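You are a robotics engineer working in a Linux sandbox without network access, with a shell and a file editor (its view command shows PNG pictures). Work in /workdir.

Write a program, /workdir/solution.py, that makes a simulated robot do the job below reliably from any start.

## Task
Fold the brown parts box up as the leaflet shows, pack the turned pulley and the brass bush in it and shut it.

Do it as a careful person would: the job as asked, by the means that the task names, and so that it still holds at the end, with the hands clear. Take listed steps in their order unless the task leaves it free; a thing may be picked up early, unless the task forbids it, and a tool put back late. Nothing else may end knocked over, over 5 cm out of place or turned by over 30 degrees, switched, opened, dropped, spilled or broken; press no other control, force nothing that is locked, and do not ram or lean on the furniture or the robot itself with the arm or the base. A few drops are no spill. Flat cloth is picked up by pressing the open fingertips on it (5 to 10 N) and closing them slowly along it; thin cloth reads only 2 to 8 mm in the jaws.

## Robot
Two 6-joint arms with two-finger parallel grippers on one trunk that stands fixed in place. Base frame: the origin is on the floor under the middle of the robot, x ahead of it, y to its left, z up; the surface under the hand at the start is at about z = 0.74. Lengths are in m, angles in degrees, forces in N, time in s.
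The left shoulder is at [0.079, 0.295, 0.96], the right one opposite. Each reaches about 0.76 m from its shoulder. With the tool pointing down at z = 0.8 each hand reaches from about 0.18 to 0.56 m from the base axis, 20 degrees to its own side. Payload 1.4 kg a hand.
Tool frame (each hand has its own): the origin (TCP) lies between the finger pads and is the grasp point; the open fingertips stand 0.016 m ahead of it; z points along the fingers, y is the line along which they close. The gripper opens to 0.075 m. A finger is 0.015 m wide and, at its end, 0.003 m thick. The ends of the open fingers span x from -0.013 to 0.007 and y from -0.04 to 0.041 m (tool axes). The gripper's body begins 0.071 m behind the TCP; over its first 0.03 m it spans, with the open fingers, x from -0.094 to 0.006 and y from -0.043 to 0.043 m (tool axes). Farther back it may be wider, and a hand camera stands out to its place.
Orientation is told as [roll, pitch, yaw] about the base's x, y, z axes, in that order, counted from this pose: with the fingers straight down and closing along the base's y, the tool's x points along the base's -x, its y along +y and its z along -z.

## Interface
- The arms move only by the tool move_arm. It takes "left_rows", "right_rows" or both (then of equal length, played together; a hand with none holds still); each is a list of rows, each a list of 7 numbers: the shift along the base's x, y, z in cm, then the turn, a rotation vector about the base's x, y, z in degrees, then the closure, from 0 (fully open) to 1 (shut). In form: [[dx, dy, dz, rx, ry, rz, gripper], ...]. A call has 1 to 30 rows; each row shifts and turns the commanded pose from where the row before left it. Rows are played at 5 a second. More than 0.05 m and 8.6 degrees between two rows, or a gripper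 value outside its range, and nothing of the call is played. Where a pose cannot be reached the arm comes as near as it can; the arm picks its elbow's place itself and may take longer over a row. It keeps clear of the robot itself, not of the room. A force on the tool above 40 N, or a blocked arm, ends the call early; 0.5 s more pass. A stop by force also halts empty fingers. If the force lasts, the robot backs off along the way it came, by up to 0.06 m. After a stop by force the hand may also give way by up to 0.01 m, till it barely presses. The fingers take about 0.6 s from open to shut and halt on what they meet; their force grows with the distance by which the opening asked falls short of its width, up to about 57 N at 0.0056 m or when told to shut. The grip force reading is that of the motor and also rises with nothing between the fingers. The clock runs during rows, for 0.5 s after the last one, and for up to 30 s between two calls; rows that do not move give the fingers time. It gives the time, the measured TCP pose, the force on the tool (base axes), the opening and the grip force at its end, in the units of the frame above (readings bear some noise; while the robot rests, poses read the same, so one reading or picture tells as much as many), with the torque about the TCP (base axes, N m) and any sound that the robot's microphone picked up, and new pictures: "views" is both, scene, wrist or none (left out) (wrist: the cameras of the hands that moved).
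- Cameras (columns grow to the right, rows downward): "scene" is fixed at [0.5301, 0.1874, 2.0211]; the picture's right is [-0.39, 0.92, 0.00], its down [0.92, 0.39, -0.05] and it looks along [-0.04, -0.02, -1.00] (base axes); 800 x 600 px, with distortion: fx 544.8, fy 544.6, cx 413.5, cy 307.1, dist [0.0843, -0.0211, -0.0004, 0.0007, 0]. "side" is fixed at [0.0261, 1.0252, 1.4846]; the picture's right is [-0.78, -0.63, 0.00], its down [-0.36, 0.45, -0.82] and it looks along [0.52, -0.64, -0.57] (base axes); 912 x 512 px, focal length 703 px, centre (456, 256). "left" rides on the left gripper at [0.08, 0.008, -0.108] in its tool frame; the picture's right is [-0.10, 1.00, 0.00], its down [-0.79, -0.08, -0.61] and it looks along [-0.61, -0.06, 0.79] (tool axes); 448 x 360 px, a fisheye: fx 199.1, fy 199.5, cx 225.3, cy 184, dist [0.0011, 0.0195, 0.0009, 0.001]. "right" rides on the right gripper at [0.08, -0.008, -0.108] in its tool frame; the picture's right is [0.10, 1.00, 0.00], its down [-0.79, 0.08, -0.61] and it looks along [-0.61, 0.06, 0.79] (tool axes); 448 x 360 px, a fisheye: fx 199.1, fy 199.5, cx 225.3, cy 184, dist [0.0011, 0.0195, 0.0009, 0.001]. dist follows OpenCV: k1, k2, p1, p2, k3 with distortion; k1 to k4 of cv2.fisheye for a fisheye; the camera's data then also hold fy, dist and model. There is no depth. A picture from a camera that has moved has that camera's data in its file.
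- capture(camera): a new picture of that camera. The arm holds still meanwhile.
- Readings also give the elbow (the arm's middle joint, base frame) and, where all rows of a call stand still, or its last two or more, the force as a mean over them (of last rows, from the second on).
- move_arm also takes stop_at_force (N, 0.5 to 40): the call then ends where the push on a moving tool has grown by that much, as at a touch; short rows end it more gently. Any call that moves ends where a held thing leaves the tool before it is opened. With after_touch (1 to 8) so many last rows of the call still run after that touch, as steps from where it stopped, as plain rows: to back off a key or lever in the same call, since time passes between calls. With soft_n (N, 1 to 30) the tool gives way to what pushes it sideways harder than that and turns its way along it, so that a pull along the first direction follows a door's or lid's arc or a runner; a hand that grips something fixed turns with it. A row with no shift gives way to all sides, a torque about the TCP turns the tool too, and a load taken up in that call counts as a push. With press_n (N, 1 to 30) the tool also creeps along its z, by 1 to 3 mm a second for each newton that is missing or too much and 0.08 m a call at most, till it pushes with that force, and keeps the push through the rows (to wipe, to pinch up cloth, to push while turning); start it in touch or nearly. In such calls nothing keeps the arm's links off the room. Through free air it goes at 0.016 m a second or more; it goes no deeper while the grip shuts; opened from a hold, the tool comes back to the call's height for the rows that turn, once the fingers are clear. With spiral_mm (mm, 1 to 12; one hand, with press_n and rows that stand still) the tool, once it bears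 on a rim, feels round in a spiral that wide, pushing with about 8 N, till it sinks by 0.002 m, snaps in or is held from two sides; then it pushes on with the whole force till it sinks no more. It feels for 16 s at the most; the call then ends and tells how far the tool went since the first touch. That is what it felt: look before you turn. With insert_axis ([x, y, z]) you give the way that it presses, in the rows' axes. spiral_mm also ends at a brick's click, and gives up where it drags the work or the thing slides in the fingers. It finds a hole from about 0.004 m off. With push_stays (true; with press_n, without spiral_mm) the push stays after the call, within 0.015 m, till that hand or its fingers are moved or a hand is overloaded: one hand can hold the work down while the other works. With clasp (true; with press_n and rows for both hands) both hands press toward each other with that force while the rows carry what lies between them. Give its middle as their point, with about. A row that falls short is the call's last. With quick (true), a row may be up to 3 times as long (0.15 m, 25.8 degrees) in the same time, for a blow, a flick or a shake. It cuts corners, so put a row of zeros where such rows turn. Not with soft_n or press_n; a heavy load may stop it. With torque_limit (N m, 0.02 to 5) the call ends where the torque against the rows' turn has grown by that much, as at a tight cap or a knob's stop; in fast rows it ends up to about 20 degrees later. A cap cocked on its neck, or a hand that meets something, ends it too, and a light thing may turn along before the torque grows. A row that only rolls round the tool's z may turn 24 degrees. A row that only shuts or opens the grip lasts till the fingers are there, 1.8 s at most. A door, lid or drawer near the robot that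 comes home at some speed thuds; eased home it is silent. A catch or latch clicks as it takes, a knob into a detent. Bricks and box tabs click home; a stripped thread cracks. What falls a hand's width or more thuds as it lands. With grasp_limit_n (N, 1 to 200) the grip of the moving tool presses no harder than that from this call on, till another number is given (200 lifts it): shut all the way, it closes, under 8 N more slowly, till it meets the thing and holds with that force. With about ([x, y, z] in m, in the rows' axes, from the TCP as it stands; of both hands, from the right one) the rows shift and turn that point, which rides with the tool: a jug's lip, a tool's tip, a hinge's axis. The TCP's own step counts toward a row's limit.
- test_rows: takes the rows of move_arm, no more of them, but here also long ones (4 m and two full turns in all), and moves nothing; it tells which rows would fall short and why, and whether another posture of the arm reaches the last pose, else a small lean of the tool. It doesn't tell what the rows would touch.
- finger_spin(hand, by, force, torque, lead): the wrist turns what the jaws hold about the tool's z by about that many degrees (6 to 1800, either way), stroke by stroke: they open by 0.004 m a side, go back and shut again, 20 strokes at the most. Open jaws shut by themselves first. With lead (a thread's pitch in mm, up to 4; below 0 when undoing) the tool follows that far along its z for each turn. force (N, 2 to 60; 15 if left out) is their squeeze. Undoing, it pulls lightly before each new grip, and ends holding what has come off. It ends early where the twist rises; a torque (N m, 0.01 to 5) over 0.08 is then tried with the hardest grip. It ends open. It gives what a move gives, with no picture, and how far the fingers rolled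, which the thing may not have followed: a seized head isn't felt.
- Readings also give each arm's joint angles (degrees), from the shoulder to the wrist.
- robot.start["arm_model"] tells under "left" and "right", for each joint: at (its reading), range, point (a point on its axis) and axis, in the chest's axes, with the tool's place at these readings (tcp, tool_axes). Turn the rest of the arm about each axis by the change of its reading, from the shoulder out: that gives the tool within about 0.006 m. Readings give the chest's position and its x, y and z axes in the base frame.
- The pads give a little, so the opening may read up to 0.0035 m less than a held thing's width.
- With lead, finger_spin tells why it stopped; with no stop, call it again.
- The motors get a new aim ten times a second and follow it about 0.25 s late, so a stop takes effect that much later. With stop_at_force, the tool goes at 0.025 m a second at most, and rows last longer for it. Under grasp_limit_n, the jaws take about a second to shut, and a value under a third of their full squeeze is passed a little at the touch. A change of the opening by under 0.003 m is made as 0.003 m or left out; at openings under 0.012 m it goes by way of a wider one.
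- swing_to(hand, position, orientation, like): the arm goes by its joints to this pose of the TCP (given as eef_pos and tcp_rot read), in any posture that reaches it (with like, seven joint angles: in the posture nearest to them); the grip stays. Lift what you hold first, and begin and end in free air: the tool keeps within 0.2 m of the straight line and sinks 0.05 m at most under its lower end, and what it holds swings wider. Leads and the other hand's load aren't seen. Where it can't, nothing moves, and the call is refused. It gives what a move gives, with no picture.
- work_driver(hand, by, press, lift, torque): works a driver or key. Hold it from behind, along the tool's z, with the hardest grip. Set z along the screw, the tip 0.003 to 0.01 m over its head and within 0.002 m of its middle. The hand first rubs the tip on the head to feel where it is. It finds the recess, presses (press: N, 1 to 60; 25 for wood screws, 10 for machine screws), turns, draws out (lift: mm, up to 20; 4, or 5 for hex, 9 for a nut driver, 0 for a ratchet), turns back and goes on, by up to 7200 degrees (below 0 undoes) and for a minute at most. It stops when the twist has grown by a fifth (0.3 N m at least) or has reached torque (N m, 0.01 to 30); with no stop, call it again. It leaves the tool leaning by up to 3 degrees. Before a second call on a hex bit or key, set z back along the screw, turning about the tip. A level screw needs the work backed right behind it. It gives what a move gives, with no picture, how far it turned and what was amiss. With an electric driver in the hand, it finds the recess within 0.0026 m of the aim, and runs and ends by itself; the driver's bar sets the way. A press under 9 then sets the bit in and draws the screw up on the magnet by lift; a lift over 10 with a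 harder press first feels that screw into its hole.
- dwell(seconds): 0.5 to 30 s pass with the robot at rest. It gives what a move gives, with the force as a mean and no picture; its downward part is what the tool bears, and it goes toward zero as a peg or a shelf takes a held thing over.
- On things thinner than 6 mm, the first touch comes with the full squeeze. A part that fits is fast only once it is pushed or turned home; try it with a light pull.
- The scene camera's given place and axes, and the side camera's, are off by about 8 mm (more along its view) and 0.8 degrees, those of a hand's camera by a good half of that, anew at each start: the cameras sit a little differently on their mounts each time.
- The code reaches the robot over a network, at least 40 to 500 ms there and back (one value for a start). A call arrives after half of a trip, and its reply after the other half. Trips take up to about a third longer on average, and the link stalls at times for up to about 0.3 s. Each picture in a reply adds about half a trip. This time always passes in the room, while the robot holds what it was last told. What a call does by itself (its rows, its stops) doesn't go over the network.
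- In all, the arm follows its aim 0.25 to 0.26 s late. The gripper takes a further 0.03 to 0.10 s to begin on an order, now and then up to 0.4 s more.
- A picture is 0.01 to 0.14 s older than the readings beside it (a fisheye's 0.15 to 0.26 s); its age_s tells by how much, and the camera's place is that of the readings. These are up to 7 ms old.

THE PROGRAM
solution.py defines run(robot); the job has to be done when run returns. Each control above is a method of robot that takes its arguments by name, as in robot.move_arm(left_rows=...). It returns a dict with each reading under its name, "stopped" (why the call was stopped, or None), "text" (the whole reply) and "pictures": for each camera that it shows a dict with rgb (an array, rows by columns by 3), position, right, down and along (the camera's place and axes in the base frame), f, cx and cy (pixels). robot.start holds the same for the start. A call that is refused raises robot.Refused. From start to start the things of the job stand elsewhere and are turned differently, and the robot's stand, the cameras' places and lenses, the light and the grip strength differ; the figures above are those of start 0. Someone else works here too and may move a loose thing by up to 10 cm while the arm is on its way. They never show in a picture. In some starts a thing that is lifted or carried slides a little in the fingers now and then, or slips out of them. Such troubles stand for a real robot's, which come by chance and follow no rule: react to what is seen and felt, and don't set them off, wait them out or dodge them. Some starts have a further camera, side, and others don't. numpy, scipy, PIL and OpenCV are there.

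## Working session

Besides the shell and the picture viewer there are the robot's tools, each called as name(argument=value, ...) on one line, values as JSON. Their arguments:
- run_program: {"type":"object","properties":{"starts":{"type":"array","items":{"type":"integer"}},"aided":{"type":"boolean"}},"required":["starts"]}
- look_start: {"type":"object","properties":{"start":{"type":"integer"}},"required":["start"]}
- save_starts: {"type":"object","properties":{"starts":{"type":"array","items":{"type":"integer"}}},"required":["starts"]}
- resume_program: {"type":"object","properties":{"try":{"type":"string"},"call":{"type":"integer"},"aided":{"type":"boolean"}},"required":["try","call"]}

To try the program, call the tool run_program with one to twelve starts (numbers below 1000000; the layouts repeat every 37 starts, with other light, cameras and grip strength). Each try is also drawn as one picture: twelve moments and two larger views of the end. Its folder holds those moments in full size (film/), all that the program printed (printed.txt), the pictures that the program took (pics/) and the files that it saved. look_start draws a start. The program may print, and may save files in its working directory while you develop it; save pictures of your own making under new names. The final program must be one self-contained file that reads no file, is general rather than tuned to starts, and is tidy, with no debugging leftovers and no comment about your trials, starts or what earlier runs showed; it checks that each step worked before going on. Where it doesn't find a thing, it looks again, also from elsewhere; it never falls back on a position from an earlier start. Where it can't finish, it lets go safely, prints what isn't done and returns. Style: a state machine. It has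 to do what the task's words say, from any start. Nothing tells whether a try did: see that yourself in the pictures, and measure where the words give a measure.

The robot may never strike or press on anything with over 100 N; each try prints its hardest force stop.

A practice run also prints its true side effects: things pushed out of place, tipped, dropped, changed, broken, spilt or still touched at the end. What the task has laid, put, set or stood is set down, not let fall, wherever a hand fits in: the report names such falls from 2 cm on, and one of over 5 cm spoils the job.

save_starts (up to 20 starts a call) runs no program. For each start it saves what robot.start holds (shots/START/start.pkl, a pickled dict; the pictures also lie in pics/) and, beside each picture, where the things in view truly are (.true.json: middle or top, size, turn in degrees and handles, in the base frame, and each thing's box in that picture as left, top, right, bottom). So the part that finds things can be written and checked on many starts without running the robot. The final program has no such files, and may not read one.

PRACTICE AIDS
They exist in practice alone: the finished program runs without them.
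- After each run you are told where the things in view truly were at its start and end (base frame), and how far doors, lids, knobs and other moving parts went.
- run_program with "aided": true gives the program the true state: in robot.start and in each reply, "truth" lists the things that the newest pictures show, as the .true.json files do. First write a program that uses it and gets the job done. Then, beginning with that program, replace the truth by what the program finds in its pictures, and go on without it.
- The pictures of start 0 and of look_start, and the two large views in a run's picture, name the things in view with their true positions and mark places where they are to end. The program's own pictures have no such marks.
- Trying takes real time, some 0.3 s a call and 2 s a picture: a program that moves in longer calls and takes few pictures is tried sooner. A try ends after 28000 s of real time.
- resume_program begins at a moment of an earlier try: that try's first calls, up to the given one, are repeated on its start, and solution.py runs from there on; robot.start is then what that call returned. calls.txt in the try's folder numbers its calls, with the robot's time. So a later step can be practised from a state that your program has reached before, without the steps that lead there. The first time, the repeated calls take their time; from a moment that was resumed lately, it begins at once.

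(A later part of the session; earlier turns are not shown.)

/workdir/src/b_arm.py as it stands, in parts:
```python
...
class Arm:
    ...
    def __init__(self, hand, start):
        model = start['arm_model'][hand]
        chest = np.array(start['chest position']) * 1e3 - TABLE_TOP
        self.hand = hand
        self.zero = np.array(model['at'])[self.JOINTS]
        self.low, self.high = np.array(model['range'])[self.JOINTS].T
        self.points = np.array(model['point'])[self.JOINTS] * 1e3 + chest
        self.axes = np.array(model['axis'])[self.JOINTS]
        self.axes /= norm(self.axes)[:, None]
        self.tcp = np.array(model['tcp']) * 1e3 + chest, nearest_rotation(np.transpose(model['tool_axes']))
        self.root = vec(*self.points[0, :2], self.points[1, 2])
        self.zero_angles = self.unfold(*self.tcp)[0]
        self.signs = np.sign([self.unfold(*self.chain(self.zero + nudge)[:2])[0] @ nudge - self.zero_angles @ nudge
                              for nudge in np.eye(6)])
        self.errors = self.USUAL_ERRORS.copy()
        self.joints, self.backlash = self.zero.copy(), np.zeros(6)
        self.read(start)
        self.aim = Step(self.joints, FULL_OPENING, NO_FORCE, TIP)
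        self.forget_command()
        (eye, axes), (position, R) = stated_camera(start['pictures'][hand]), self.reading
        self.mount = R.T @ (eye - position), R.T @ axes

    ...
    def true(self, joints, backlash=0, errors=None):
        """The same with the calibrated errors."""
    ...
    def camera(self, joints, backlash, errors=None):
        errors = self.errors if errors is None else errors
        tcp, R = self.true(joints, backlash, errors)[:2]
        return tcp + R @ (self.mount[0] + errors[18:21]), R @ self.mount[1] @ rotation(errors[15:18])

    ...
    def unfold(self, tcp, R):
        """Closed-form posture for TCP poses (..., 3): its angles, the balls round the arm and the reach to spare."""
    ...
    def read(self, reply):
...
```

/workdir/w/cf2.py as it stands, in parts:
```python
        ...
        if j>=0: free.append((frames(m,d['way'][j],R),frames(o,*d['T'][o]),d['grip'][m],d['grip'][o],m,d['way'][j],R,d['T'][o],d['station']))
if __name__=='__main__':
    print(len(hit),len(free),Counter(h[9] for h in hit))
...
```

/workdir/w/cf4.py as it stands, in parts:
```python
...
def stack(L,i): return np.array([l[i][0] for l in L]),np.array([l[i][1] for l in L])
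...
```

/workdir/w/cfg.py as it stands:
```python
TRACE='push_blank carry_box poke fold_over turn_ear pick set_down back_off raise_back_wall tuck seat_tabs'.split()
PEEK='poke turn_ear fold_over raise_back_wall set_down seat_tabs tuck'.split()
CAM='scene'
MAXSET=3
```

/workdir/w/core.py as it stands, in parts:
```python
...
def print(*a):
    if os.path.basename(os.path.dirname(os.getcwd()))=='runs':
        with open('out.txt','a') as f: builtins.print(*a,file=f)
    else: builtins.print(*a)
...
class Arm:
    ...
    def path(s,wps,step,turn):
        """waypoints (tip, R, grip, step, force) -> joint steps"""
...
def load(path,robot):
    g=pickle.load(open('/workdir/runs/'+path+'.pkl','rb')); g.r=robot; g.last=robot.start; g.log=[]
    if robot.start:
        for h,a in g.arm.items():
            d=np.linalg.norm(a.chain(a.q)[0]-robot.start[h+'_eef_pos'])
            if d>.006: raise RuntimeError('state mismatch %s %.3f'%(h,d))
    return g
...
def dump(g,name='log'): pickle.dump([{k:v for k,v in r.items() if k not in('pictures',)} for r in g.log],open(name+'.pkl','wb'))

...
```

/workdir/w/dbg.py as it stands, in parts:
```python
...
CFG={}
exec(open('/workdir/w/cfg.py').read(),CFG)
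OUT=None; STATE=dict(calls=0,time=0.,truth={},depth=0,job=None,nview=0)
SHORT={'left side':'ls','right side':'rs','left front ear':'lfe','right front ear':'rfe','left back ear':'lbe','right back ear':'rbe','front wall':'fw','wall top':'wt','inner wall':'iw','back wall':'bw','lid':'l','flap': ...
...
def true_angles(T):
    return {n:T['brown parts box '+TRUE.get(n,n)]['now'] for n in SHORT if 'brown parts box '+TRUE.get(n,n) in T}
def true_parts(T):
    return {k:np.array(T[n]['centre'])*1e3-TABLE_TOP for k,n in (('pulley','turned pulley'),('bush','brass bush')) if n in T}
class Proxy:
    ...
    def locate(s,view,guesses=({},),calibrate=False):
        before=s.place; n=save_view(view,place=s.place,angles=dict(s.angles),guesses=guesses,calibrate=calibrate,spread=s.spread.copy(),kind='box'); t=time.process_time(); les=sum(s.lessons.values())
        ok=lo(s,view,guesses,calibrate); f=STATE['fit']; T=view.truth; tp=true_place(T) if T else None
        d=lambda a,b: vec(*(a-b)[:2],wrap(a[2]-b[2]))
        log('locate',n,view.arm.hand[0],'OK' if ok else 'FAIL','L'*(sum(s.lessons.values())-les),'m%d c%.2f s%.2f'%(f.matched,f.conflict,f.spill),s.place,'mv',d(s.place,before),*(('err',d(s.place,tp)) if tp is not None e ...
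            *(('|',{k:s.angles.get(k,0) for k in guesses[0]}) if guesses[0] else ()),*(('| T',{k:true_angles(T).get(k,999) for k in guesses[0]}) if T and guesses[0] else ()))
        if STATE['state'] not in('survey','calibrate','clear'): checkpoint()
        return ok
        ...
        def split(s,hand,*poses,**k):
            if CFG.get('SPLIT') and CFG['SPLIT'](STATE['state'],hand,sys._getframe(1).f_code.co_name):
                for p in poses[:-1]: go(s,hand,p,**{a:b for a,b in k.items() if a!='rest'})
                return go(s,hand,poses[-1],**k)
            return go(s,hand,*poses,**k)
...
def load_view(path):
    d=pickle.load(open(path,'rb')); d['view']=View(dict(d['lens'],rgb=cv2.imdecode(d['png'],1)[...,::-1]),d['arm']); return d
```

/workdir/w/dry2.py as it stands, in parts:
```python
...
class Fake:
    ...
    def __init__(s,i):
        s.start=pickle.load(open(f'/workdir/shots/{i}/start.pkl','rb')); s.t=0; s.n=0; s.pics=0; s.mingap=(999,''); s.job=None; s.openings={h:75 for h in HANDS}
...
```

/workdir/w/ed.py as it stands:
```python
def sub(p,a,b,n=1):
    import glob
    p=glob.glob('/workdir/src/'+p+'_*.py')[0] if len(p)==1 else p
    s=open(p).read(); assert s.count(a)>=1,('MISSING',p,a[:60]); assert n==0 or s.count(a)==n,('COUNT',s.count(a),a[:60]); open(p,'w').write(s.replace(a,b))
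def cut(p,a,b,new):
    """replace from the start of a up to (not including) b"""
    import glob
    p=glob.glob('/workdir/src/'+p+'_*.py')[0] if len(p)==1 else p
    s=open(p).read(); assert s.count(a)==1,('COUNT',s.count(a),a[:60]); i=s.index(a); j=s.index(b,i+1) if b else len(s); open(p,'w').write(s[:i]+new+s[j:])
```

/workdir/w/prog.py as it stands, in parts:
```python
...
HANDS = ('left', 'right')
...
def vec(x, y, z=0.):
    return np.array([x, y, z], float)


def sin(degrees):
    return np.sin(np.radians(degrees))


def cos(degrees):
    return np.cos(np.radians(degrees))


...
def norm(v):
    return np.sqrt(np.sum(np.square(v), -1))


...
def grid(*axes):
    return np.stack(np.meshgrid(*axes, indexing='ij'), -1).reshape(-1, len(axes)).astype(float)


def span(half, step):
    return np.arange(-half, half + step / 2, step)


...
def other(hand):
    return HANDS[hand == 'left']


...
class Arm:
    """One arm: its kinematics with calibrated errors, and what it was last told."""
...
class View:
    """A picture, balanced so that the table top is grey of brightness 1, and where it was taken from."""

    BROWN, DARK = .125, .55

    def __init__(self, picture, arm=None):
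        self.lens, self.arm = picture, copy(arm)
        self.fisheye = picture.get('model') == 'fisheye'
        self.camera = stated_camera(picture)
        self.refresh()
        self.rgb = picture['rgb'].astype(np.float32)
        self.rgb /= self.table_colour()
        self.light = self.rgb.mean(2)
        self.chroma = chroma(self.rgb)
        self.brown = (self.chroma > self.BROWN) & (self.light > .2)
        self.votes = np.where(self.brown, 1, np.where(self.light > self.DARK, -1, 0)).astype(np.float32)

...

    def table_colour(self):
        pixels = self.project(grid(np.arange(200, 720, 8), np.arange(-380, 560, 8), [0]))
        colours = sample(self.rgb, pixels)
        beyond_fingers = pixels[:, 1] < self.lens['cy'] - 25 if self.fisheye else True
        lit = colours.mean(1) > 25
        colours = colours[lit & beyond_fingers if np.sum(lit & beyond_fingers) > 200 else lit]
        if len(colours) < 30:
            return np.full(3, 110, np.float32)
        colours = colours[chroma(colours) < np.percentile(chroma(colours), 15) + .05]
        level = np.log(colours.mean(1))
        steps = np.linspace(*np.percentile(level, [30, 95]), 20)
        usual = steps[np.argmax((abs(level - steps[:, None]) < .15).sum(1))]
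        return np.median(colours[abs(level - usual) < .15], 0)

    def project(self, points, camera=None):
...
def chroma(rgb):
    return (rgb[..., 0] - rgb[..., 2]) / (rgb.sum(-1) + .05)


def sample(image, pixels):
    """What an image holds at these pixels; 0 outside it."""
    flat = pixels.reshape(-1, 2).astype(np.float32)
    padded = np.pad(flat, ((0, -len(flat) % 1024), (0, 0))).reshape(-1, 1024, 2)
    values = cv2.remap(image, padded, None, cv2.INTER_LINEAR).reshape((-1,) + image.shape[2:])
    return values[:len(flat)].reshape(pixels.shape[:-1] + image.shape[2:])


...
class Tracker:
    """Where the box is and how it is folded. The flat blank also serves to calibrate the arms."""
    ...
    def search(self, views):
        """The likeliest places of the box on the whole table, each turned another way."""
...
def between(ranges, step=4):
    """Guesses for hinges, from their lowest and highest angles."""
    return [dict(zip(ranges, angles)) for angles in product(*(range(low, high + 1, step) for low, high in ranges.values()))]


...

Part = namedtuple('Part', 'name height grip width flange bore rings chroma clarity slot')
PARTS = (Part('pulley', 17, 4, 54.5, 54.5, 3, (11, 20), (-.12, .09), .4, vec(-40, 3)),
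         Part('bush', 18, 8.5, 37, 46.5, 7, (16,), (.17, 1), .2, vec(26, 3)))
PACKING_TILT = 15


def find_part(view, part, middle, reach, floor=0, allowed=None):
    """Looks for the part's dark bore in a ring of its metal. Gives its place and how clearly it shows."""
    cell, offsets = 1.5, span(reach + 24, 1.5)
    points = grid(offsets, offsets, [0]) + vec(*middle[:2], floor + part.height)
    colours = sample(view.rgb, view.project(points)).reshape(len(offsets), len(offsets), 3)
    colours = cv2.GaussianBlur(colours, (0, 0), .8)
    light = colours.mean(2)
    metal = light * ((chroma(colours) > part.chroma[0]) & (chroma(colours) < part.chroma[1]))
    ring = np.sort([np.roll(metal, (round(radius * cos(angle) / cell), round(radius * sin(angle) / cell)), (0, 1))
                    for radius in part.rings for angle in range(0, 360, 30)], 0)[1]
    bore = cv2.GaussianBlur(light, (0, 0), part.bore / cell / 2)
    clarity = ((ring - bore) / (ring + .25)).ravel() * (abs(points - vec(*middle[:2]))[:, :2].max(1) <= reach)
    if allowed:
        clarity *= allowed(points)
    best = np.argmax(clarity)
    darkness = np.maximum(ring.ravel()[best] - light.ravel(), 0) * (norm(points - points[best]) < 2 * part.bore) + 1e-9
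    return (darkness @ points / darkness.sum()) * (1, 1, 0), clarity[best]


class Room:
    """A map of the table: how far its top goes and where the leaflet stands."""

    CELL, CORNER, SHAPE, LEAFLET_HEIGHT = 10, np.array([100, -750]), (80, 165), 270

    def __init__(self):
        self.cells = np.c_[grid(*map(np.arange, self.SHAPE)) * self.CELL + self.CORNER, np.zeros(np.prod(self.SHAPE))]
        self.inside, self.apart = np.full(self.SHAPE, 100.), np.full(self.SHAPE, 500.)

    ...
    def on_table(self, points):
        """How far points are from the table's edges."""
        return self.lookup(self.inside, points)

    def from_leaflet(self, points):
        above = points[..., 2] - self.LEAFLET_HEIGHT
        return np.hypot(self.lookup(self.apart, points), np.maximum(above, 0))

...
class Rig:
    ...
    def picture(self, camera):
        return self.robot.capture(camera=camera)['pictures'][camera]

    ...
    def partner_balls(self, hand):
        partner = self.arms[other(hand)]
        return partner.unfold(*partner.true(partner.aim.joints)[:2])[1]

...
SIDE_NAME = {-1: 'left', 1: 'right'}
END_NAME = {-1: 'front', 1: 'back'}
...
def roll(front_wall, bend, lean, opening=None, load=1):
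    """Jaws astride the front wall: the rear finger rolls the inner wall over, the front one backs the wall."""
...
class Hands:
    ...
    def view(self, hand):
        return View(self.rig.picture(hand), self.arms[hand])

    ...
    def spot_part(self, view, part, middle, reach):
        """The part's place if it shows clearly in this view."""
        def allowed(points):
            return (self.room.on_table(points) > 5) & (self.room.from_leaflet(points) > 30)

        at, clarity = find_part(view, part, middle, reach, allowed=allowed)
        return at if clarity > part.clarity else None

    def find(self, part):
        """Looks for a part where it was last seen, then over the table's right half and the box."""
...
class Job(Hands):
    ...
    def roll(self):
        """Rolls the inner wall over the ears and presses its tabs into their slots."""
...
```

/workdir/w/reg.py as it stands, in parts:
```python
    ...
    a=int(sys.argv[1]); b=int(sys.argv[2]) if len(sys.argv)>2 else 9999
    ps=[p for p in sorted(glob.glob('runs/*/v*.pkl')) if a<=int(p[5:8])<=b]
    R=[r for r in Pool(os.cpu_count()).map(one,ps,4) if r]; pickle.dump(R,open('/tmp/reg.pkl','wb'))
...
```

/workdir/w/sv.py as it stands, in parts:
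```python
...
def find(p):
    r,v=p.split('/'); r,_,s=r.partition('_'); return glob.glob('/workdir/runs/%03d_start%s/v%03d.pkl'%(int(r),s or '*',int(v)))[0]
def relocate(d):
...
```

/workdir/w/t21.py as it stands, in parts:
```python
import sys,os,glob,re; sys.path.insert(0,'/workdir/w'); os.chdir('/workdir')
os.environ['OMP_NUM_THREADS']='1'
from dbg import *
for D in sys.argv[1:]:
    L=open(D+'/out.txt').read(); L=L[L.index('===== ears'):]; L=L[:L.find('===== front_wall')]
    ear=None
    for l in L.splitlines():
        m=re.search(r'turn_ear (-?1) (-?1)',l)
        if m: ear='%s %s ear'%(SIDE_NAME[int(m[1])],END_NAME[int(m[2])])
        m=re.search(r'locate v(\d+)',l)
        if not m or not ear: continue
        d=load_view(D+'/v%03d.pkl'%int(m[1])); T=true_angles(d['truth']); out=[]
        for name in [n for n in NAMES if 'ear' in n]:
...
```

View /tmp/v.png

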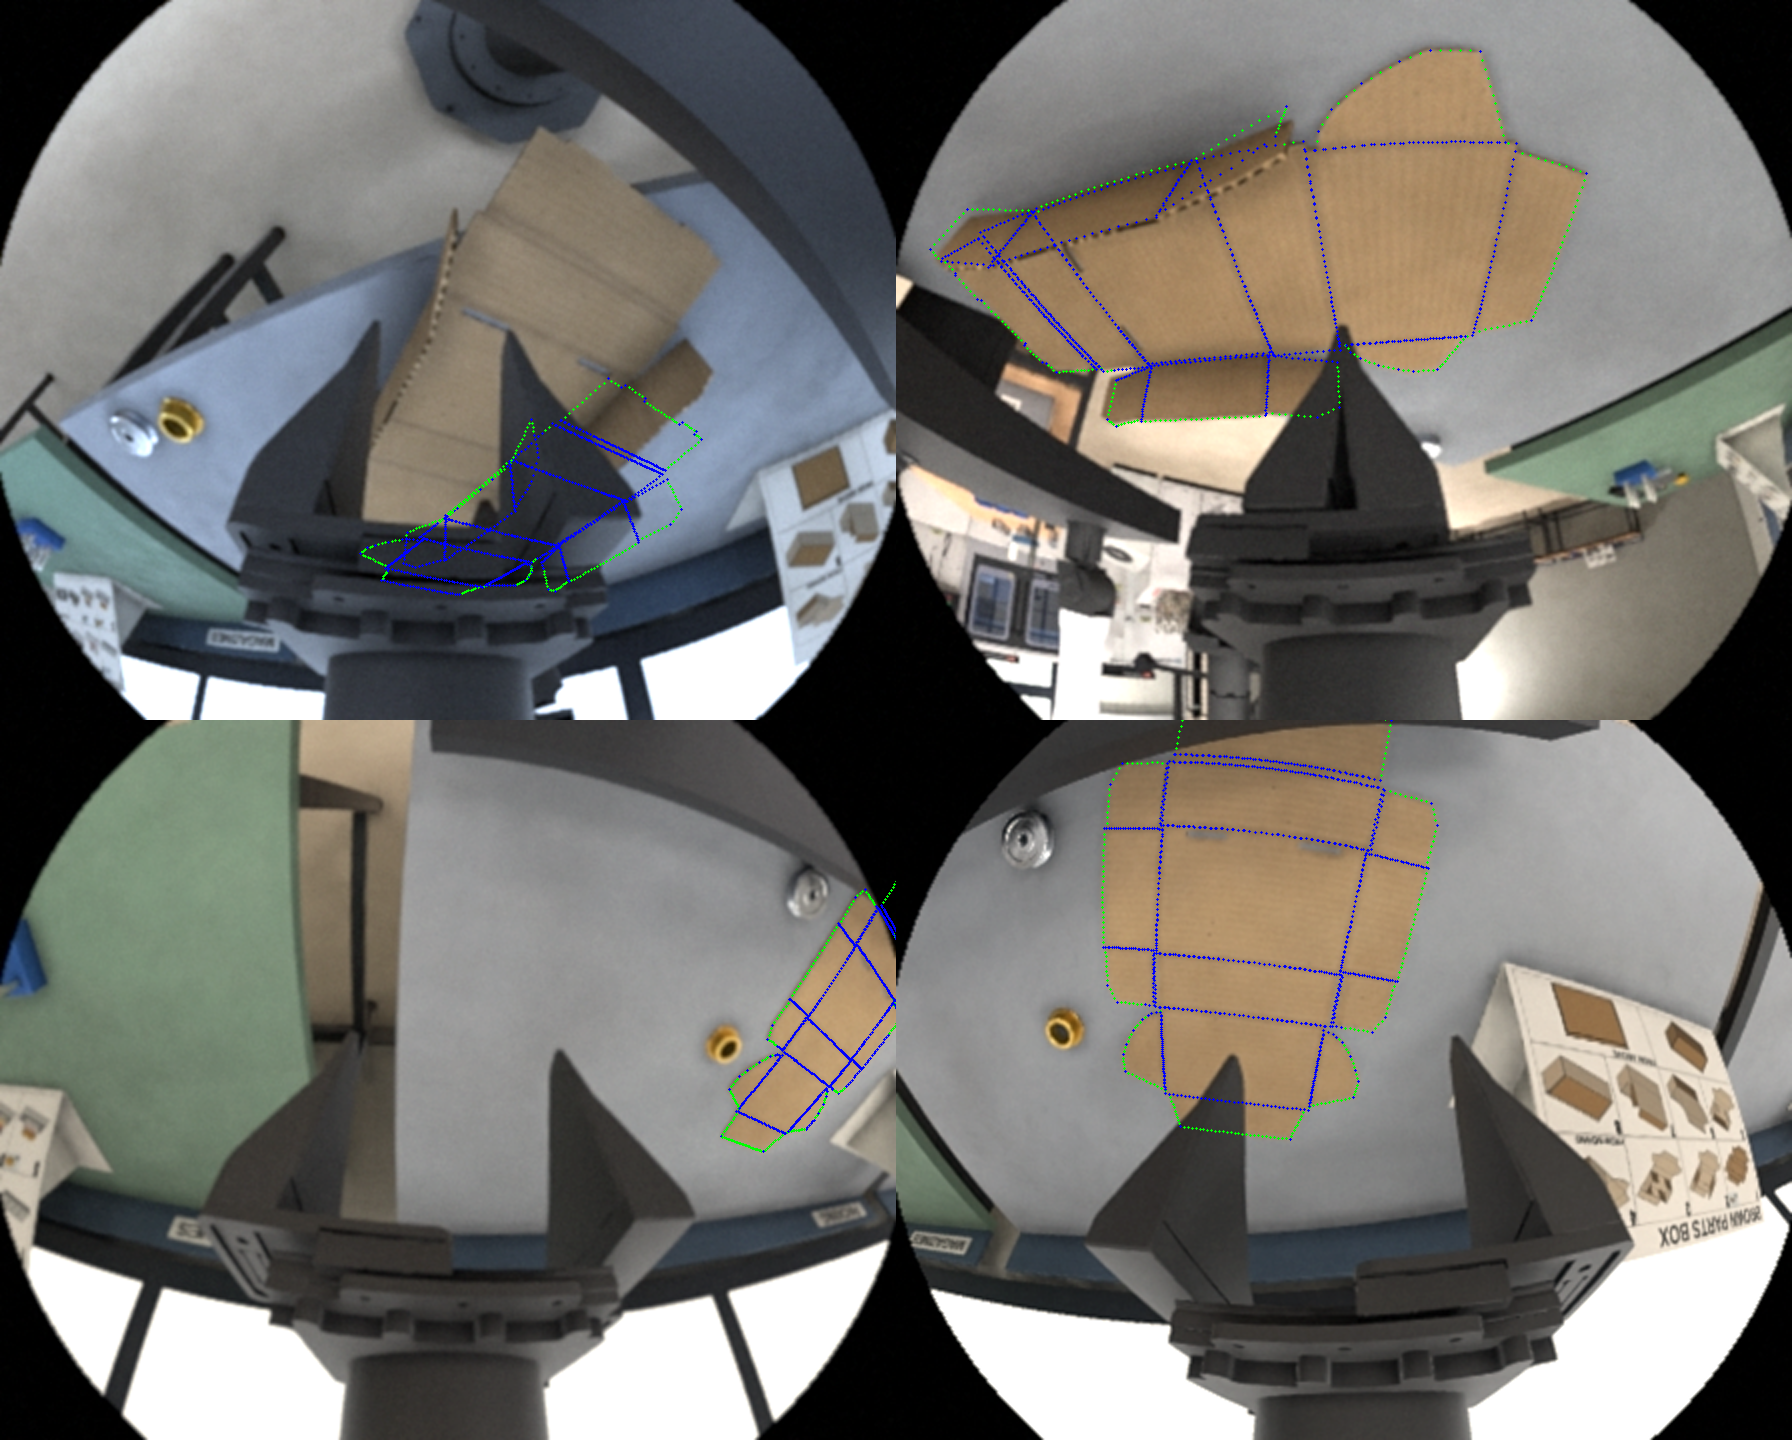

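```bash
cd /workdir && cat > w/t22.py <<'E'
import sys,os,glob,re; sys.path.insert(0,'/workdir/w'); os.chdir('/workdir')
from dbg import *
d=load_view('runs/089_start34/v061.pkl'); v=d['view']; raw=v.lens['rgb'].astype(np.float32)
print('table',np.median(raw/np.maximum(v.rgb,1e-3),(0,1)),'true table',raw[200,130],'card',raw[130,290],'chroma',v.chroma[130,290],v.light[130,290])
job,_,_=pickle.load(open('runs/089_start24/'+sorted(os.path.basename(p) for p in glob.glob('runs/089_start24/s_*'))[-1],'rb'))
print([ (p,job.room.on_table(vec(*p)),job.room.from_leaflet(vec(*p))) for p in ((186,-29),(200,-29),(170,-29))])
E
python3 w/t22.py; grep -n "spot\|=====" runs/089_start24/out.txt | head -24 | cut -c1-150
cat > w/t21b.py <<'E'
import sys,os,glob,re; sys.path.insert(0,'/workdir/w'); os.chdir('/workdir')
os.environ['OMP_NUM_THREADS']='1'
from dbg import *
for D in sys.argv[1:]:
    L=open(D+'/out.txt').read(); L=L[L.index('===== ears'):]; L=L[:L.find('===== front_wall')]
    ear=None
    for l in L.splitlines():
        m=re.search(r'turn_ear (-?1) (-?1)',l)
        if m: ear='%s %s ear'%(SIDE_NAME[int(m[1])],END_NAME[int(m[2])])
        m=re.search(r'locate v(\d+)',l)
        if not m or not ear: continue
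        d=load_view(D+'/v%03d.pkl'%int(m[1])); T=true_angles(d['truth']); out=[]; name=ear; ear=None
        for prior in -20,44,85:
            t=Tracker({h:d['arm'] for h in HANDS}); t.place=d['place']; t.angles=dict(d['angles']); t.spread=d['spread'].copy(); t.angles[name]=prior
            ok=t.locate(d['view'],between({name:(-24,112)},8))
            out.append('%.0f'%t.angles[name] if ok else '--')
        print(D[-6:],m[1],d['arm'].hand[0],SHORT[name],T.get(name),'  '.join(out))
E
python3 w/t21b.py runs/089_start1011 runs/089_start29 runs/089_start31
```

```text
table [114.40625 106.05859  95.07324] true table [109. 113. 118.] card [101.  86.  67.] chroma 0.07274065 0.7994704
[((186, -29), np.float64(80.0), np.float64(514.78150704935)), ((200, -29), np.float64(90.0), np.float64(510.7837115648854)), ((170, -29), np.float64(60.0), np.float64(523.2590180780452))]
1:   0    0.0 ===== survey
8:  11   16.9 ===== calibrate
17:  29   72.2 ===== clear
18:  29   72.2 spot v15 pulley none 0.00 [585.1 61.8] err [399.1 90.8]
19:  29   72.2 spot v16 pulley none 0.04 [511.6 139.5] err [325.6 168.5]
20:  29   72.2 spot v17 pulley none 0.04 [192.4 -39.3] err [6.4 -10.3]
21:  29   72.2 spot v18 pulley none 0.00 [435.5 -45.8] err [249.5 -16.8]
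22:  29   72.2 spot v19 pulley none 0.36 [181.3 -23.1] err [-4.7 5.9]
23:  29   72.2 spot v20 pulley none 0.02 [290.2 -104.3] err [104.2 -75.3]
24:  29   72.2 spot v21 pulley none 0.23 [158.3 -46.4] err [-27.7 -17.4]
25:  29   72.2 spot v22 bush none 0.00 [399.7 -120.2] err [7.7 -58.2]
26:  29   72.2 spot v23 bush OK 0.56 [387.3 -50.2] err [-4.7 11.8]
27:  32   84.9 spot v24 pulley none 0.17 [513.5 -197.0] err [327.5 -168.0]
28:  34   88.2 spot v25 pulley none 0.01 [511.9 -198.4] err [325.9 -169.4]
29:  36   91.3 spot v26 pulley none 0.00 [486.1 -34.2] err [300.1 -5.2]
30:  38   94.2 spot v27 pulley none 0.23 [180.5 -24.0] err [-5.5 5.0]
34:  44  103.5 ===== clear
35:  44  103.5 spot v28 pulley none 0.00 [585.1 61.8] err [399.1 90.8]
36:  44  103.5 spot v29 pulley none 0.04 [511.6 139.5] err [325.6 168.5]
37:  44  103.5 spot v30 pulley none 0.04 [192.4 -39.3] err [6.4 -10.3]
38:  44  103.5 spot v31 pulley none 0.00 [435.5 -45.8] err [249.5 -16.8]
39:  44  103.5 spot v32 pulley none 0.36 [181.3 -23.1] err [-4.7 5.9]
40:  44  103.5 spot v33 pulley none 0.02 [290.2 -104.3] err [104.2 -75.3]
41:  44  103.5 spot v34 pulley none 0.23 [158.3 -46.4] err [-27.7 -17.4]
rt1011 48 l rfe -17.1 -16  -16  87
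rt1011 51 l rbe -17.0 -17  -17  -17
rt1011 53 r lfe -12.3 -14  -14  84
rt1011 56 r lfe 82.6 79  79  80
rt1011 58 r lfe 82.6 80  80  80
rt1011 60 r lfe 82.6 80  80  80
tart29 54 l rfe -37.9 -36  112  108
tart29 57 l rbe -37.8 -38  104  104
tart29 59 r lfe None -17  -17  -17
tart29 62 r lfe 83.0 80  80  81
tart29 64 r lfe 83.0 81  81  81
tart31 66 l rfe -14.1 -13  -13  -13
tart31 71 l rbe -14.0 -13  -13  -13
tart31 73 r lfe None -16  -16  -16
tart31 76 r lbe -14.7 -14  -14  -14
```

```bash
cd /workdir && cat runs/08[0-9]*/out.txt | grep " spot v" | python3 -c "
import sys,re,numpy as np,collections
R=collections.defaultdict(list)
for l in sys.stdin:
    m=re.search(r'spot v\d+ (\w+) (\w+) ([-\d.]+) \[.*\] err \[(\S+) (\S+)\]',l)
    if m: R[m[1],np.hypot(float(m[4]),float(m[5]))<36].append(float(m[3]))
for k,v in sorted(R.items()): print(k,len(v),np.percentile(v,[0,5,10,25,50,75,90,100]).round(2))
"
cat > w/t23.py <<'E'
import sys,os,glob,re; sys.path.insert(0,'/workdir/w'); os.chdir('/workdir')
from dbg import *
ims=[]
for a in sys.argv[1:]:
    r,n=a.split('/'); r,s=r.split('_')
    d=load_view('runs/%03d_start%s/v%03d.pkl'%(int(r),s,int(n))); v=d['view']; part=[p for p in PARTS if p.name==d.get('part','pulley')][0]
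    tp=true_parts(d['truth'])[part.name]
    o=span(60,.5); P=grid(o,o,[0])+vec(*tp[:2],part.height); c=sample(v.rgb,v.project(P)).reshape(len(o),len(o),3)
    ims.append(np.clip(c*130,0,255).astype(np.uint8)[...,::-1])
while len(ims)%6: ims.append(ims[0]*0)
cv2.imwrite('/tmp/v.png',np.vstack([np.hstack(ims[i:i+6]) for i in range(0,len(ims),6)]))
E
python3 w/t23.py 89_24/17 89_24/19 89_24/20 89_24/21 89_24/27 89_24/26; grep -n "def \|^[A-Z]" w/t1[0-9].py | grep -i part; ls w
```

```text
('bush', np.False_) 19 [0. 0. 0. 0. 0. 0. 0. 0.]
('bush', np.True_) 80 [0.   0.31 0.36 0.46 0.55 0.6  0.64 0.69]
('pulley', np.False_) 47 [0.   0.   0.   0.01 0.02 0.12 0.17 0.2 ]
('pulley', np.True_) 81 [0.04 0.21 0.23 0.49 0.63 0.68 0.69 0.72]
__pycache__
blank0.png
cal10.pkl
cam.py
cf2.py
cf3.py
cf4.py
cfg.py
cfg_coll.py
cfg_full.py
collfit.py
core.py
dbg.py
dry.py
dry2.py
dry3.py
dryall
ed.py
fit.py
geo.py
leaf0.png
lib.py
m.png
o
oo
ops.py
prog.py
rect.py
reg.py
scenes0.png
scenes1.png
scenes2.png
scenes3.png
sm
sv.py
t1.py
t10.py
t11.py
t12.py
t2.py
t20.py
t21.py
t21b.py
t22.py
t23.py
t3.py
t4.py
t5.py
t6.py
t7.py
t8.py
t9.py
top.py
top0.png
top1.png
```

View /tmp/v.png

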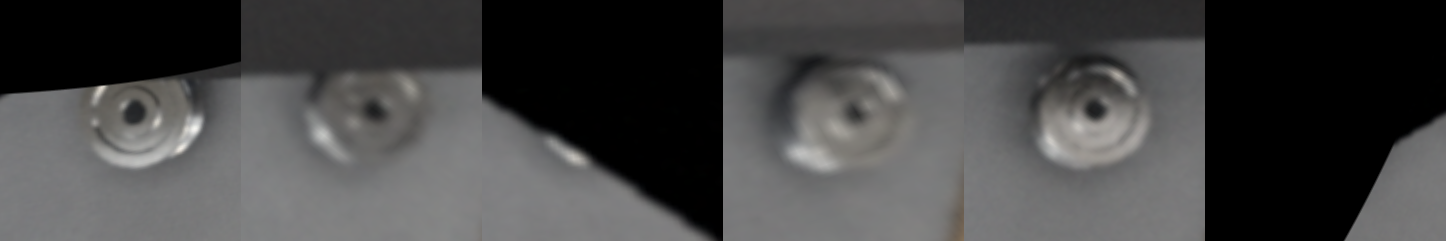

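```bash
cd /workdir && cat > w/t24.py <<'E'
"""dataset of rectified views round the parts"""
import sys,os,glob,re; sys.path.insert(0,'/workdir/w'); os.chdir('/workdir')
os.environ['OMP_NUM_THREADS']='1'
from dbg import *
out=[]; seen=set()
def add(tag,v,T):
    for part in PARTS:
        tp=true_parts(T).get(part.name)
        if tp is None or tp[2]>20: continue
        px=v.project(vec(*tp[:2],17)); 
        o=span(200,1.5); P=grid(o,o,[0])+vec(*tp[:2],part.height); c=sample(v.rgb,v.project(P)).reshape(len(o),len(o),3)
        out.append((tag,part.name,c.astype(np.float16),px,norm(v.camera[0]-tp),tp))
for p in sorted(glob.glob('runs/*/v*.pkl')):
    if int(p[5:8])<74: continue
    try: d=load_view(p)
    except Exception: continue
    if not d['truth'] or not d['arm'] or d['arm'].hand!='right': continue
    if d['kind']=='box' and int(p[-7:-4])>14: continue
    k=hash(d['png'].tobytes())
    if k in seen: continue
    seen.add(k); add(p[5:-4].replace('start','').replace('v',''),d['view'],d['truth'])
for s in range(40):
    st=pickle.load(open('shots/%d/start.pkl'%s,'rb')); T={}
    for f in glob.glob('shots/%d/**/*.true.json'%s,recursive=True):
        j=json.load(open(f)); T.update({t['name']:t for t in (j if isinstance(j,list) else j.get('things',[]))})
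    add('shot%d'%s,View(st['pictures']['right'],Arm('right',st)),T)
pickle.dump(out,open('/tmp/parts.pkl','wb')); print(len(out))
E
python3 w/t24.py
cat > w/t25.py <<'E'
import sys,os,glob,re; sys.path.insert(0,'/workdir/w'); os.chdir('/workdir')
from dbg import *
D=pickle.load(open('/tmp/parts.pkl','rb')); o=span(200,1.5); cell=1.5; R=np.hypot(o[:,None],o)
def score(c,part,kind):
    c=cv2.GaussianBlur(c.astype(np.float32),(0,0),.8); light=c.mean(2); metal=light*((chroma(c)>part.chroma[0])&(chroma(c)<part.chroma[1]))
    sh=lambda r,a: np.roll(metal,(round(r*cos(a)/cell),round(r*sin(a)/cell)),(0,1))
    bore=cv2.GaussianBlur(light,(0,0),part.bore/cell/2)
    if kind=='old': ring=np.sort([sh(r,a) for r in part.rings for a in range(0,360,30)],0)[1]
    else:
        radii,k=kind; ring=np.sort([np.max([sh(r,a) for r in radii],0) for a in range(0,360,20)],0)[k]
    return (ring-bore)/(ring+.25)
if __name__=='__main__':
  for part,kinds in ((PARTS[0],['old',((8,12),0),((9,14,20),0),((9,14,20),1),((11,20),0)]),(PARTS[1],['old',((14,18),0),((14,18),1)])):
    for kind in kinds:
        t,f=[],[]
        for tag,n,c,px,dist,tp in D:
            if n!=part.name: continue
            s=score(c,part,kind); P=np.stack(np.meshgrid(o+tp[0],o+tp[1],indexing='ij'),-1)
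            t.append((s[R<30].max(),tag,dist)); f.append(((s*((R>40)&(R<175)&(P[...,0]>150)&(P[...,1]<120)&(P[...,0]<620))).max(),tag))
        tt=np.array([a for a,_,_ in t]); ff=np.array([a for a,_ in f])
        print(part.name,kind,len(t),'true>',[(th,int((tt>th).sum())) for th in (.2,.25,.3,.35,.4,.5)],'false',[(round(float(a),2),b) for a,b in sorted(f)[::-1][:5]])
        if part.name=='pulley': print('   ',[(b[-3:],round(float(a),2)) for a,b,_ in t if '_24' in b])
E
python3 w/t25.py
```

```text
684
pulley old 343 true> [(0.2, 195), (0.25, 190), (0.3, 184), (0.35, 180), (0.4, 177), (0.5, 166)] false [(0.58, '087_5/001'), (0.44, '089_29/001'), (0.27, 'shot7'), (0.24, 'shot24'), (0.23, '089_31/106')]
    [('001', 0.35), ('003', 0.0), ('005', 0.21), ('011', 0.0), ('012', 0.04), ('013', 0.0), ('014', 0.0), ('024', 0.19), ('025', 0.0), ('026', 0.0), ('027', 0.25), ('035', 0.14), ('036', 0.0), ('037', 0.0), ('038', 0.28), ('046', 0.09), ('047', 0.0), ('048', 0.0), ('049', 0.22), ('057', 0.17), ('058', 0.0), ('059', 0.0), ('060', 0.32)]
pulley ((8, 12), 0) 343 true> [(0.2, 201), (0.25, 196), (0.3, 193), (0.35, 187), (0.4, 181), (0.5, 170)] false [(0.59, '087_5/001'), (0.45, '089_29/001'), (0.22, '087_9/024'), (0.21, '089_34/001'), (0.21, 'shot2')]
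    [('001', 0.35), ('003', 0.01), ('005', 0.23), ('011', 0.0), ('012', 0.41), ('013', 0.0), ('014', 0.0), ('024', 0.15), ('025', 0.0), ('026', 0.0), ('027', 0.32), ('035', 0.13), ('036', 0.0), ('037', 0.0), ('038', 0.35), ('046', 0.08), ('047', 0.0), ('048', 0.0), ('049', 0.3), ('057', 0.18), ('058', 0.0), ('059', 0.0), ('060', 0.33)]
pulley ((9, 14, 20), 0) 343 true> [(0.2, 207), (0.25, 198), (0.3, 192), (0.35, 188), (0.4, 182), (0.5, 171)] false [(0.6, '087_5/001'), (0.46, '089_29/001'), (0.32, '089_31/106'), (0.29, '087_2/012'), (0.27, 'shot24')]
    [('001', 0.36), ('003', 0.01), ('005', 0.23), ('011', 0.0), ('012', 0.41), ('013', 0.0), ('014', 0.0), ('024', 0.3), ('025', 0.0), ('026', 0.0), ('027', 0.3), ('035', 0.24), ('036', 0.0), ('037', 0.0), ('038', 0.35), ('046', 0.31), ('047', 0.0), ('048', 0.0), ('049', 0.29), ('057', 0.23), ('058', 0.0), ('059', 0.0), ('060', 0.34)]
pulley ((9, 14, 20), 1) 343 true> [(0.2, 207), (0.25, 201), (0.3, 197), (0.35, 193), (0.4, 185), (0.5, 175)] false [(0.6, '087_5/001'), (0.46, '089_29/001'), (0.39, '087_9/024'), (0.39, 'shot39'), (0.34, '087_2/012')]
    [('001', 0.37), ('003', 0.01), ('005', 0.25), ('011', 0.0), ('012', 0.42), ('013', 0.0), ('014', 0.0), ('024', 0.39), ('025', 0.0), ('026', 0.0), ('027', 0.32), ('035', 0.35), ('036', 0.0), ('037', 0.0), ('038', 0.36), ('046', 0.4), ('047', 0.0), ('048', 0.0), ('049', 0.32), ('057', 0.31), ('058', 0.0), ('059', 0.0), ('060', 0.36)]
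pulley ((11, 20), 0) 343 true> [(0.2, 205), (0.25, 196), (0.3, 190), (0.35, 186), (0.4, 182), (0.5, 170)] false [(0.59, '087_5/001'), (0.46, '089_29/001'), (0.32, '089_31/106'), (0.28, '087_2/012'), (0.27, 'shot24')]
    [('001', 0.35), ('003', 0.01), ('005', 0.2), ('011', 0.0), ('012', 0.39), ('013', 0.0), ('014', 0.0), ('024', 0.3), ('025', 0.0), ('026', 0.0), ('027', 0.22), ('035', 0.24), ('036', 0.0), ('037', 0.0), ('038', 0.31), ('046', 0.3), ('047', 0.0), ('048', 0.0), ('049', 0.23), ('057', 0.23), ('058', 0.0), ('059', 0.0), ('060', 0.31)]
bush old 341 true> [(0.2, 256), (0.25, 255), (0.3, 253), (0.35, 242), (0.4, 233), (0.5, 179)] false [(0.56, '089_34/001'), (0.48, 'shot39'), (0.31, '080_0/001'), (0.27, 'shot20'), (0.26, 'shot0')]
bush ((14, 18), 0) 341 true> [(0.2, 255), (0.25, 252), (0.3, 248), (0.35, 240), (0.4, 231), (0.5, 165)] false [(0.6, '080_0/001'), (0.57, '077_0/001'), (0.55, '089_34/001'), (0.5, 'shot20'), (0.47, 'shot39')]
bush ((14, 18), 1) 341 true> [(0.2, 259), (0.25, 259), (0.3, 257), (0.35, 248), (0.4, 237), (0.5, 183)] false [(0.6, '080_0/001'), (0.58, '077_0/001'), (0.56, '089_34/001'), (0.51, 'shot20'), (0.5, 'shot39')]
```

```bash
cd /workdir && cat > w/t26.py <<'E'
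from t25 import *
def score(c,part,kind):
    c=cv2.GaussianBlur(c.astype(np.float32),(0,0),.8); light=c.mean(2); metal=light*((chroma(c)>part.chroma[0])&(chroma(c)<part.chroma[1]))
    sh=lambda r,a: np.roll(metal,(round(r*cos(a)/cell),round(r*sin(a)/cell)),(0,1))
    radii,b,k=kind
    bore=cv2.GaussianBlur(light,(0,0),part.bore/cell/2)
    rays=np.sort([np.max([sh(r,a) for r in radii],0) for a in range(0,360,20)],0)
    cs=np.maximum((rays[[0,k]]-bore)/(rays[[0,k]]+b),0)
    return np.sqrt(cs[0]*cs[1])
for part,kinds in ((PARTS[0],[((8,12),.25,9),((8,12),.1,9),((9,14),.15,9),((8,12),.1,0)]),(PARTS[1],[((15,17),.25,9),((15,17),.1,9),((16,),.15,9)])):
    for kind in kinds:
        t,f=[],[]
        for tag,n,c,px,dist,tp in D:
            if n!=part.name or 'shot' in tag or tag.endswith('001'): continue
            s=score(c,part,kind); P=np.stack(np.meshgrid(o+tp[0],o+tp[1],indexing='ij'),-1)
            t.append((s[R<30].max(),tag,dist)); f.append(((s*((R>40)&(R<175)&(P[...,0]>150)&(P[...,1]<120)&(P[...,0]<620))).max(),tag))
        tt=np.array([a for a,_,_ in t]); ff=np.array([a for a,_ in f])
        print(part.name,kind,len(t),'true>',[(th,int((tt>th).sum())) for th in (.2,.25,.3,.35,.4,.5)],'false',[(round(float(a),2),b) for a,b in sorted(f)[::-1][:5]])
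        if part.name=='pulley': print('   ',[(b[-3:],round(float(a),2)) for a,b,_ in t if '_24' in b and a>.05])
E
cd w; python3 t26.py
```

```text
pulley ((8, 12), 0.25, 9) 279 true> [(0.2, 161), (0.25, 159), (0.3, 153), (0.35, 153), (0.4, 150), (0.5, 141)] false [(0.25, '087_9/024'), (0.22, '087_2/012'), (0.21, '089_29/013'), (0.2, '089_31/106'), (0.2, '087_1/023')]
    [('005', 0.3), ('012', 0.45), ('024', 0.26), ('027', 0.41), ('035', 0.22), ('038', 0.42), ('046', 0.17), ('049', 0.4), ('057', 0.29), ('060', 0.42)]
pulley ((8, 12), 0.1, 9) 279 true> [(0.2, 163), (0.25, 161), (0.3, 160), (0.35, 155), (0.4, 153), (0.5, 145)] false [(0.29, '087_9/024'), (0.27, '089_31/106'), (0.27, '087_2/012'), (0.26, '087_1/023'), (0.26, '089_13/023')]
    [('005', 0.35), ('012', 0.53), ('024', 0.35), ('027', 0.49), ('035', 0.3), ('038', 0.5), ('046', 0.25), ('049', 0.47), ('057', 0.38), ('060', 0.49)]
pulley ((9, 14), 0.15, 9) 279 true> [(0.2, 163), (0.25, 162), (0.3, 158), (0.35, 154), (0.4, 152), (0.5, 143)] false [(0.31, '087_2/012'), (0.3, '080_7/005'), (0.3, '089_31/106'), (0.28, '089_29/013'), (0.28, '077_0/027')]
    [('005', 0.33), ('012', 0.49), ('024', 0.35), ('027', 0.45), ('035', 0.31), ('038', 0.48), ('046', 0.29), ('049', 0.44), ('057', 0.36), ('060', 0.47)]
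pulley ((8, 12), 0.1, 0) 279 true> [(0.2, 159), (0.25, 157), (0.3, 153), (0.35, 153), (0.4, 151), (0.5, 142)] false [(0.27, '087_9/024'), (0.19, '087_1/005'), (0.19, '089_31/106'), (0.18, '087_1/023'), (0.18, '080_7/020')]
    [('005', 0.27), ('012', 0.49), ('024', 0.22), ('027', 0.39), ('035', 0.19), ('038', 0.43), ('046', 0.13), ('049', 0.37), ('057', 0.25), ('060', 0.41)]
bush ((15, 17), 0.25, 9) 277 true> [(0.2, 209), (0.25, 208), (0.3, 208), (0.35, 207), (0.4, 200), (0.5, 174)] false [(0.23, '087_1/103'), (0.17, '087_9/093'), (0.15, '087_5/093'), (0.15, '089_13/093'), (0.13, '087_2/098')]
bush ((15, 17), 0.1, 9) 277 true> [(0.2, 209), (0.25, 209), (0.3, 208), (0.35, 208), (0.4, 208), (0.5, 199)] false [(0.33, '087_1/103'), (0.22, '087_9/093'), (0.2, '087_5/093'), (0.19, '089_13/093'), (0.17, '089_31/111')]
bush ((16,), 0.15, 9) 277 true> [(0.2, 207), (0.25, 206), (0.3, 206), (0.35, 204), (0.4, 202), (0.5, 186)] false [(0.26, '087_1/103'), (0.17, '087_9/093'), (0.17, '087_5/093'), (0.15, '089_31/111'), (0.15, '089_13/093')]
```

```bash
cd /workdir && grep -H -B3 -A4 "SETBACK.*slip" runs/0[78]*/out.txt | cut -c6-190 | head -60; python3 - <<'E'
import sys; sys.path.insert(0,'/workdir/w')
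from ed import *
# part detector
cut('d',"Part = namedtuple(","PACKING_TILT = 15","""Part = namedtuple('Part', 'name height grip width flange bore rings chroma slot')
PARTS = (Part('pulley', 17, 4, 54.5, 54.5, 3, (8, 12), (-.12, .09), vec(-40, 3)),
         Part('bush', 18, 8.5, 37, 46.5, 7, (15, 17), (.17, 1), vec(26, 3)))
""")
cut('d',"def find_part(","class Room:",'''def find_part(view, part, middle, reach, allowed):
    """Looks for the part's dark bore in a ring of its metal. Gives its place and how clearly it shows."""
    def metal_at(radius, angle):
        return np.roll(metal, (round(radius * cos(angle) / cell), round(radius * sin(angle) / cell)), (0, 1))

    cell, offsets = 1.5, span(reach + 24, 1.5)
    points = grid(offsets, offsets, [0]) + vec(*middle[:2], part.height)
    colours = sample(view.rgb, view.project(points)).reshape(len(offsets), len(offsets), 3)
    colours = cv2.GaussianBlur(colours, (0, 0), .8)
    light = colours.mean(2)
    metal = light * ((chroma(colours) > part.chroma[0]) & (chroma(colours) < part.chroma[1]))
    rays = [np.max([metal_at(radius, angle) for radius in part.rings], 0) for angle in range(0, 360, 20)]
    ring = np.percentile(rays, (0, 50), 0).reshape(2, -1)
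    bore = cv2.GaussianBlur(light, (0, 0), part.bore / cell / 2).ravel()
    clarity = np.sqrt(np.maximum((ring - bore) / (ring + .1), 0).prod(0))
    clarity *= (abs(points - vec(*middle[:2]))[:, :2].max(1) <= reach) & allowed(points)
    best = np.argmax(clarity)
    darkness = np.maximum(ring[0, best] - light.ravel(), 0) * (norm(points - points[best]) < 2 * part.bore) + 1e-9
    return (darkness @ points / darkness.sum()) * (1, 1, 0), clarity[best]


''')
sub('h',"at, clarity = find_part(view, part, middle, reach, allowed=allowed)\n        return at if clarity > part.clarity else None","at, clarity = find_part(view, part, middle, reach, allowed)\n        return at if clarity > .37 else None")
# white balance from the mapped table top
sub('c',"def __init__(self, picture, arm=None):","def __init__(self, picture, arm=None, table=AHEAD):")
sub('c',"    BROWN, DARK = .125, .55\n","    BROWN, DARK = .125, .55\n    AHEAD = grid(np.arange(200, 720, 8), np.arange(-380, 560, 8), [0])\n")
sub('c',"self.rgb /= self.table_colour()","self.rgb /= self.table_colour(table)")
sub('c',"def table_colour(self):\n        pixels = self.project(grid(np.arange(200, 720, 8), np.arange(-380, 560, 8), [0]))","def table_colour(self, table):\n        pixels = self.project(table)")
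sub('h',"return View(self.rig.picture(hand), self.arms[hand])","return View(self.rig.picture(hand), self.arms[hand], View.AHEAD[self.room.on_table(View.AHEAD) > 10])")
# arm to arm
sub('e',"""        partner = self.arms[other(hand)]
        return partner.unfold(*partner.true(partner.aim.joints)[:2])[1]""","""        partner = self.arms[other(hand)]
        return partner.unfold(*partner.command)[1]""")
E
grep -n "dry2\|def \|class " w/dry2.py | head -40; cat w/dryall
```

```text
077_start0/out.txt-  34   76.7  spot v21 pulley OK 0.53 [388.1 -11.9] err [8.1 4.1]
077_start0/out.txt-  38   84.0 set_down pulley [388.7 -11.8 4.0] [400.0 -370.0 4.0] 30
077_start0/out.txt-  40   88.9  STOPPED stopped in row 16 (right hand): the held thing left the tool; the commanded pose is now the measured one
077_start0/out.txt:  40   88.9 SETBACK the part slipped out of the fingers @ enter:1629 clear:1700 put_aside:1592 set_down:1578 move:873 play:855
077_start0/out.txt-  41   88.9 TRUE setback [430.0 181.0 -90.7]   p[383.0 -323.0 8.0] b[573.0 -73.0 9.0]
077_start0/out.txt-  41   88.9 back_off
077_start0/out.txt-  46   96.0 ===== clear
077_start0/out.txt-  46   96.0 spot v22 pulley none 0.01 [550.6 23.5] err [170.6 39.5]

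080_start0/out.txt-  50  100.0  spot v23 bush OK 0.66 [582.6 -66.2] err [9.6 6.8]
080_start0/out.txt-  54  108.5 set_down bush [584.3 -68.0 8.5] [580.0 -340.0 8.5] 30
080_start0/out.txt-  56  111.3  STOPPED stopped in row 2 (right hand): the held thing left the tool; the commanded pose is now the measured one
080_start0/out.txt:  56  111.3 SETBACK the part slipped out of the fingers @ enter:1632 clear:1703 put_aside:1595 set_down:1581 move:873 play:855
080_start0/out.txt-  57  111.3 TRUE setback    p[385.0 -372.0 8.0] b[570.0 -75.0 9.0]
080_start0/out.txt-  57  111.3 back_off
080_start0/out.txt-  62  120.9 ===== clear
080_start0/out.txt-  62  120.9 spot v24 bush none 0.00 [399.7 -120.2] err [-173.3 -47.2]

087_start1/out.txt-  50  105.8  spot v26 bush OK 0.59 [339.6 -100.8] err [8.6 2.2]
087_start1/out.txt-  54  114.2 set_down bush [342.4 -97.9 8.5] [420.0 -370.0 8.5] 30
087_start1/out.txt-  56  118.4  STOPPED stopped in row 13 (right hand): the held thing left the tool; the commanded pose is now the measured one
087_start1/out.txt:  56  118.4 SETBACK the part slipped out of the fingers @ enter:1648 clear:1719 put_aside:1611 set_down:1597 move:886 play:868
087_start1/out.txt-  57  118.4 TRUE setback    p[318.0 -370.0 8.0] b[386.0 -296.0 9.0]
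087_start1/out.txt-  57  118.4 back_off
087_start1/out.txt-  62  126.3 ===== clear
087_start1/out.txt-  62  126.3 spot v27 bush none 0.00 [399.7 -120.2] err [68.7 -17.2]

087_start1/out.txt- 518 1170.3  spot v98 bush OK 0.52 [420.5 -370.5] err [11.5 -0.5]
087_start1/out.txt- 522 1178.7 set_down bush [423.1 -368.9 8.5] [379.6 -58.5 11.5] 80
087_start1/out.txt- 524 1182.5  STOPPED stopped in row 7 (right hand): the held thing left the tool; the commanded pose is now the measured one
087_start1/out.txt: 524 1182.5 SETBACK the part slipped out of the fingers @ enter:1648 pack:1906 set_down:1597 move:886 play:868
087_start1/out.txt- 525 1182.5 TRUE setback    p[301.0 -61.0 11.0] b[398.0 -270.0 9.0]
087_start1/out.txt- 525 1182.5 back_off
087_start1/out.txt- 530 1189.8 ===== pack
087_start1/out.txt- 533 1193.9 locate v99 r OK  m121 c0.06 s0.01 [354.4 -60.9 -0.1] mv [0.7 0.6 -0.0] err [9.4 2.1 0.4]
5:class Fake:
6:    class Refused(Exception): pass
7:    def __init__(s,i):
9:    def reply(s,**k):
24:    def move_arm(s,left_rows=None,right_rows=None,**k):
30:    def dwell(s,seconds): s.t+=seconds; return s.reply()
31:    def capture(s,camera): s.t+=.6; s.pics+=1; return s.reply()
32:    def swing_to(s,**k): return s.reply()
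33:def main(i,verbose=False):
40:    def locate(view,guesses=({},),calibrate=False):
47:    def set_down(part,start,end,*a): sd(part,start,end,*a); parts[part.name]=end.at*(1,1,0); info.append('set %s %s'%(part.name[0],np.rint(end.at[:2])))
50:        def w(*a,f=getattr(job,n),n=n): cnt[n]+=1; f(*a); verbose and print(n,np.rint(job.box.place))
53:    def enter(state):
#!/bin/bash
cd /workdir; (python3 w/dry2.py $(seq 0 2 36) > /tmp/d1 2>&1 & python3 w/dry2.py $(seq 1 2 35) > /tmp/d2 2>&1; wait; sort -n /tmp/d1 /tmp/d2 | sed -E "s/'//g; s/ +/ /g" | cut -c1-230 | head -${1:-14})
```

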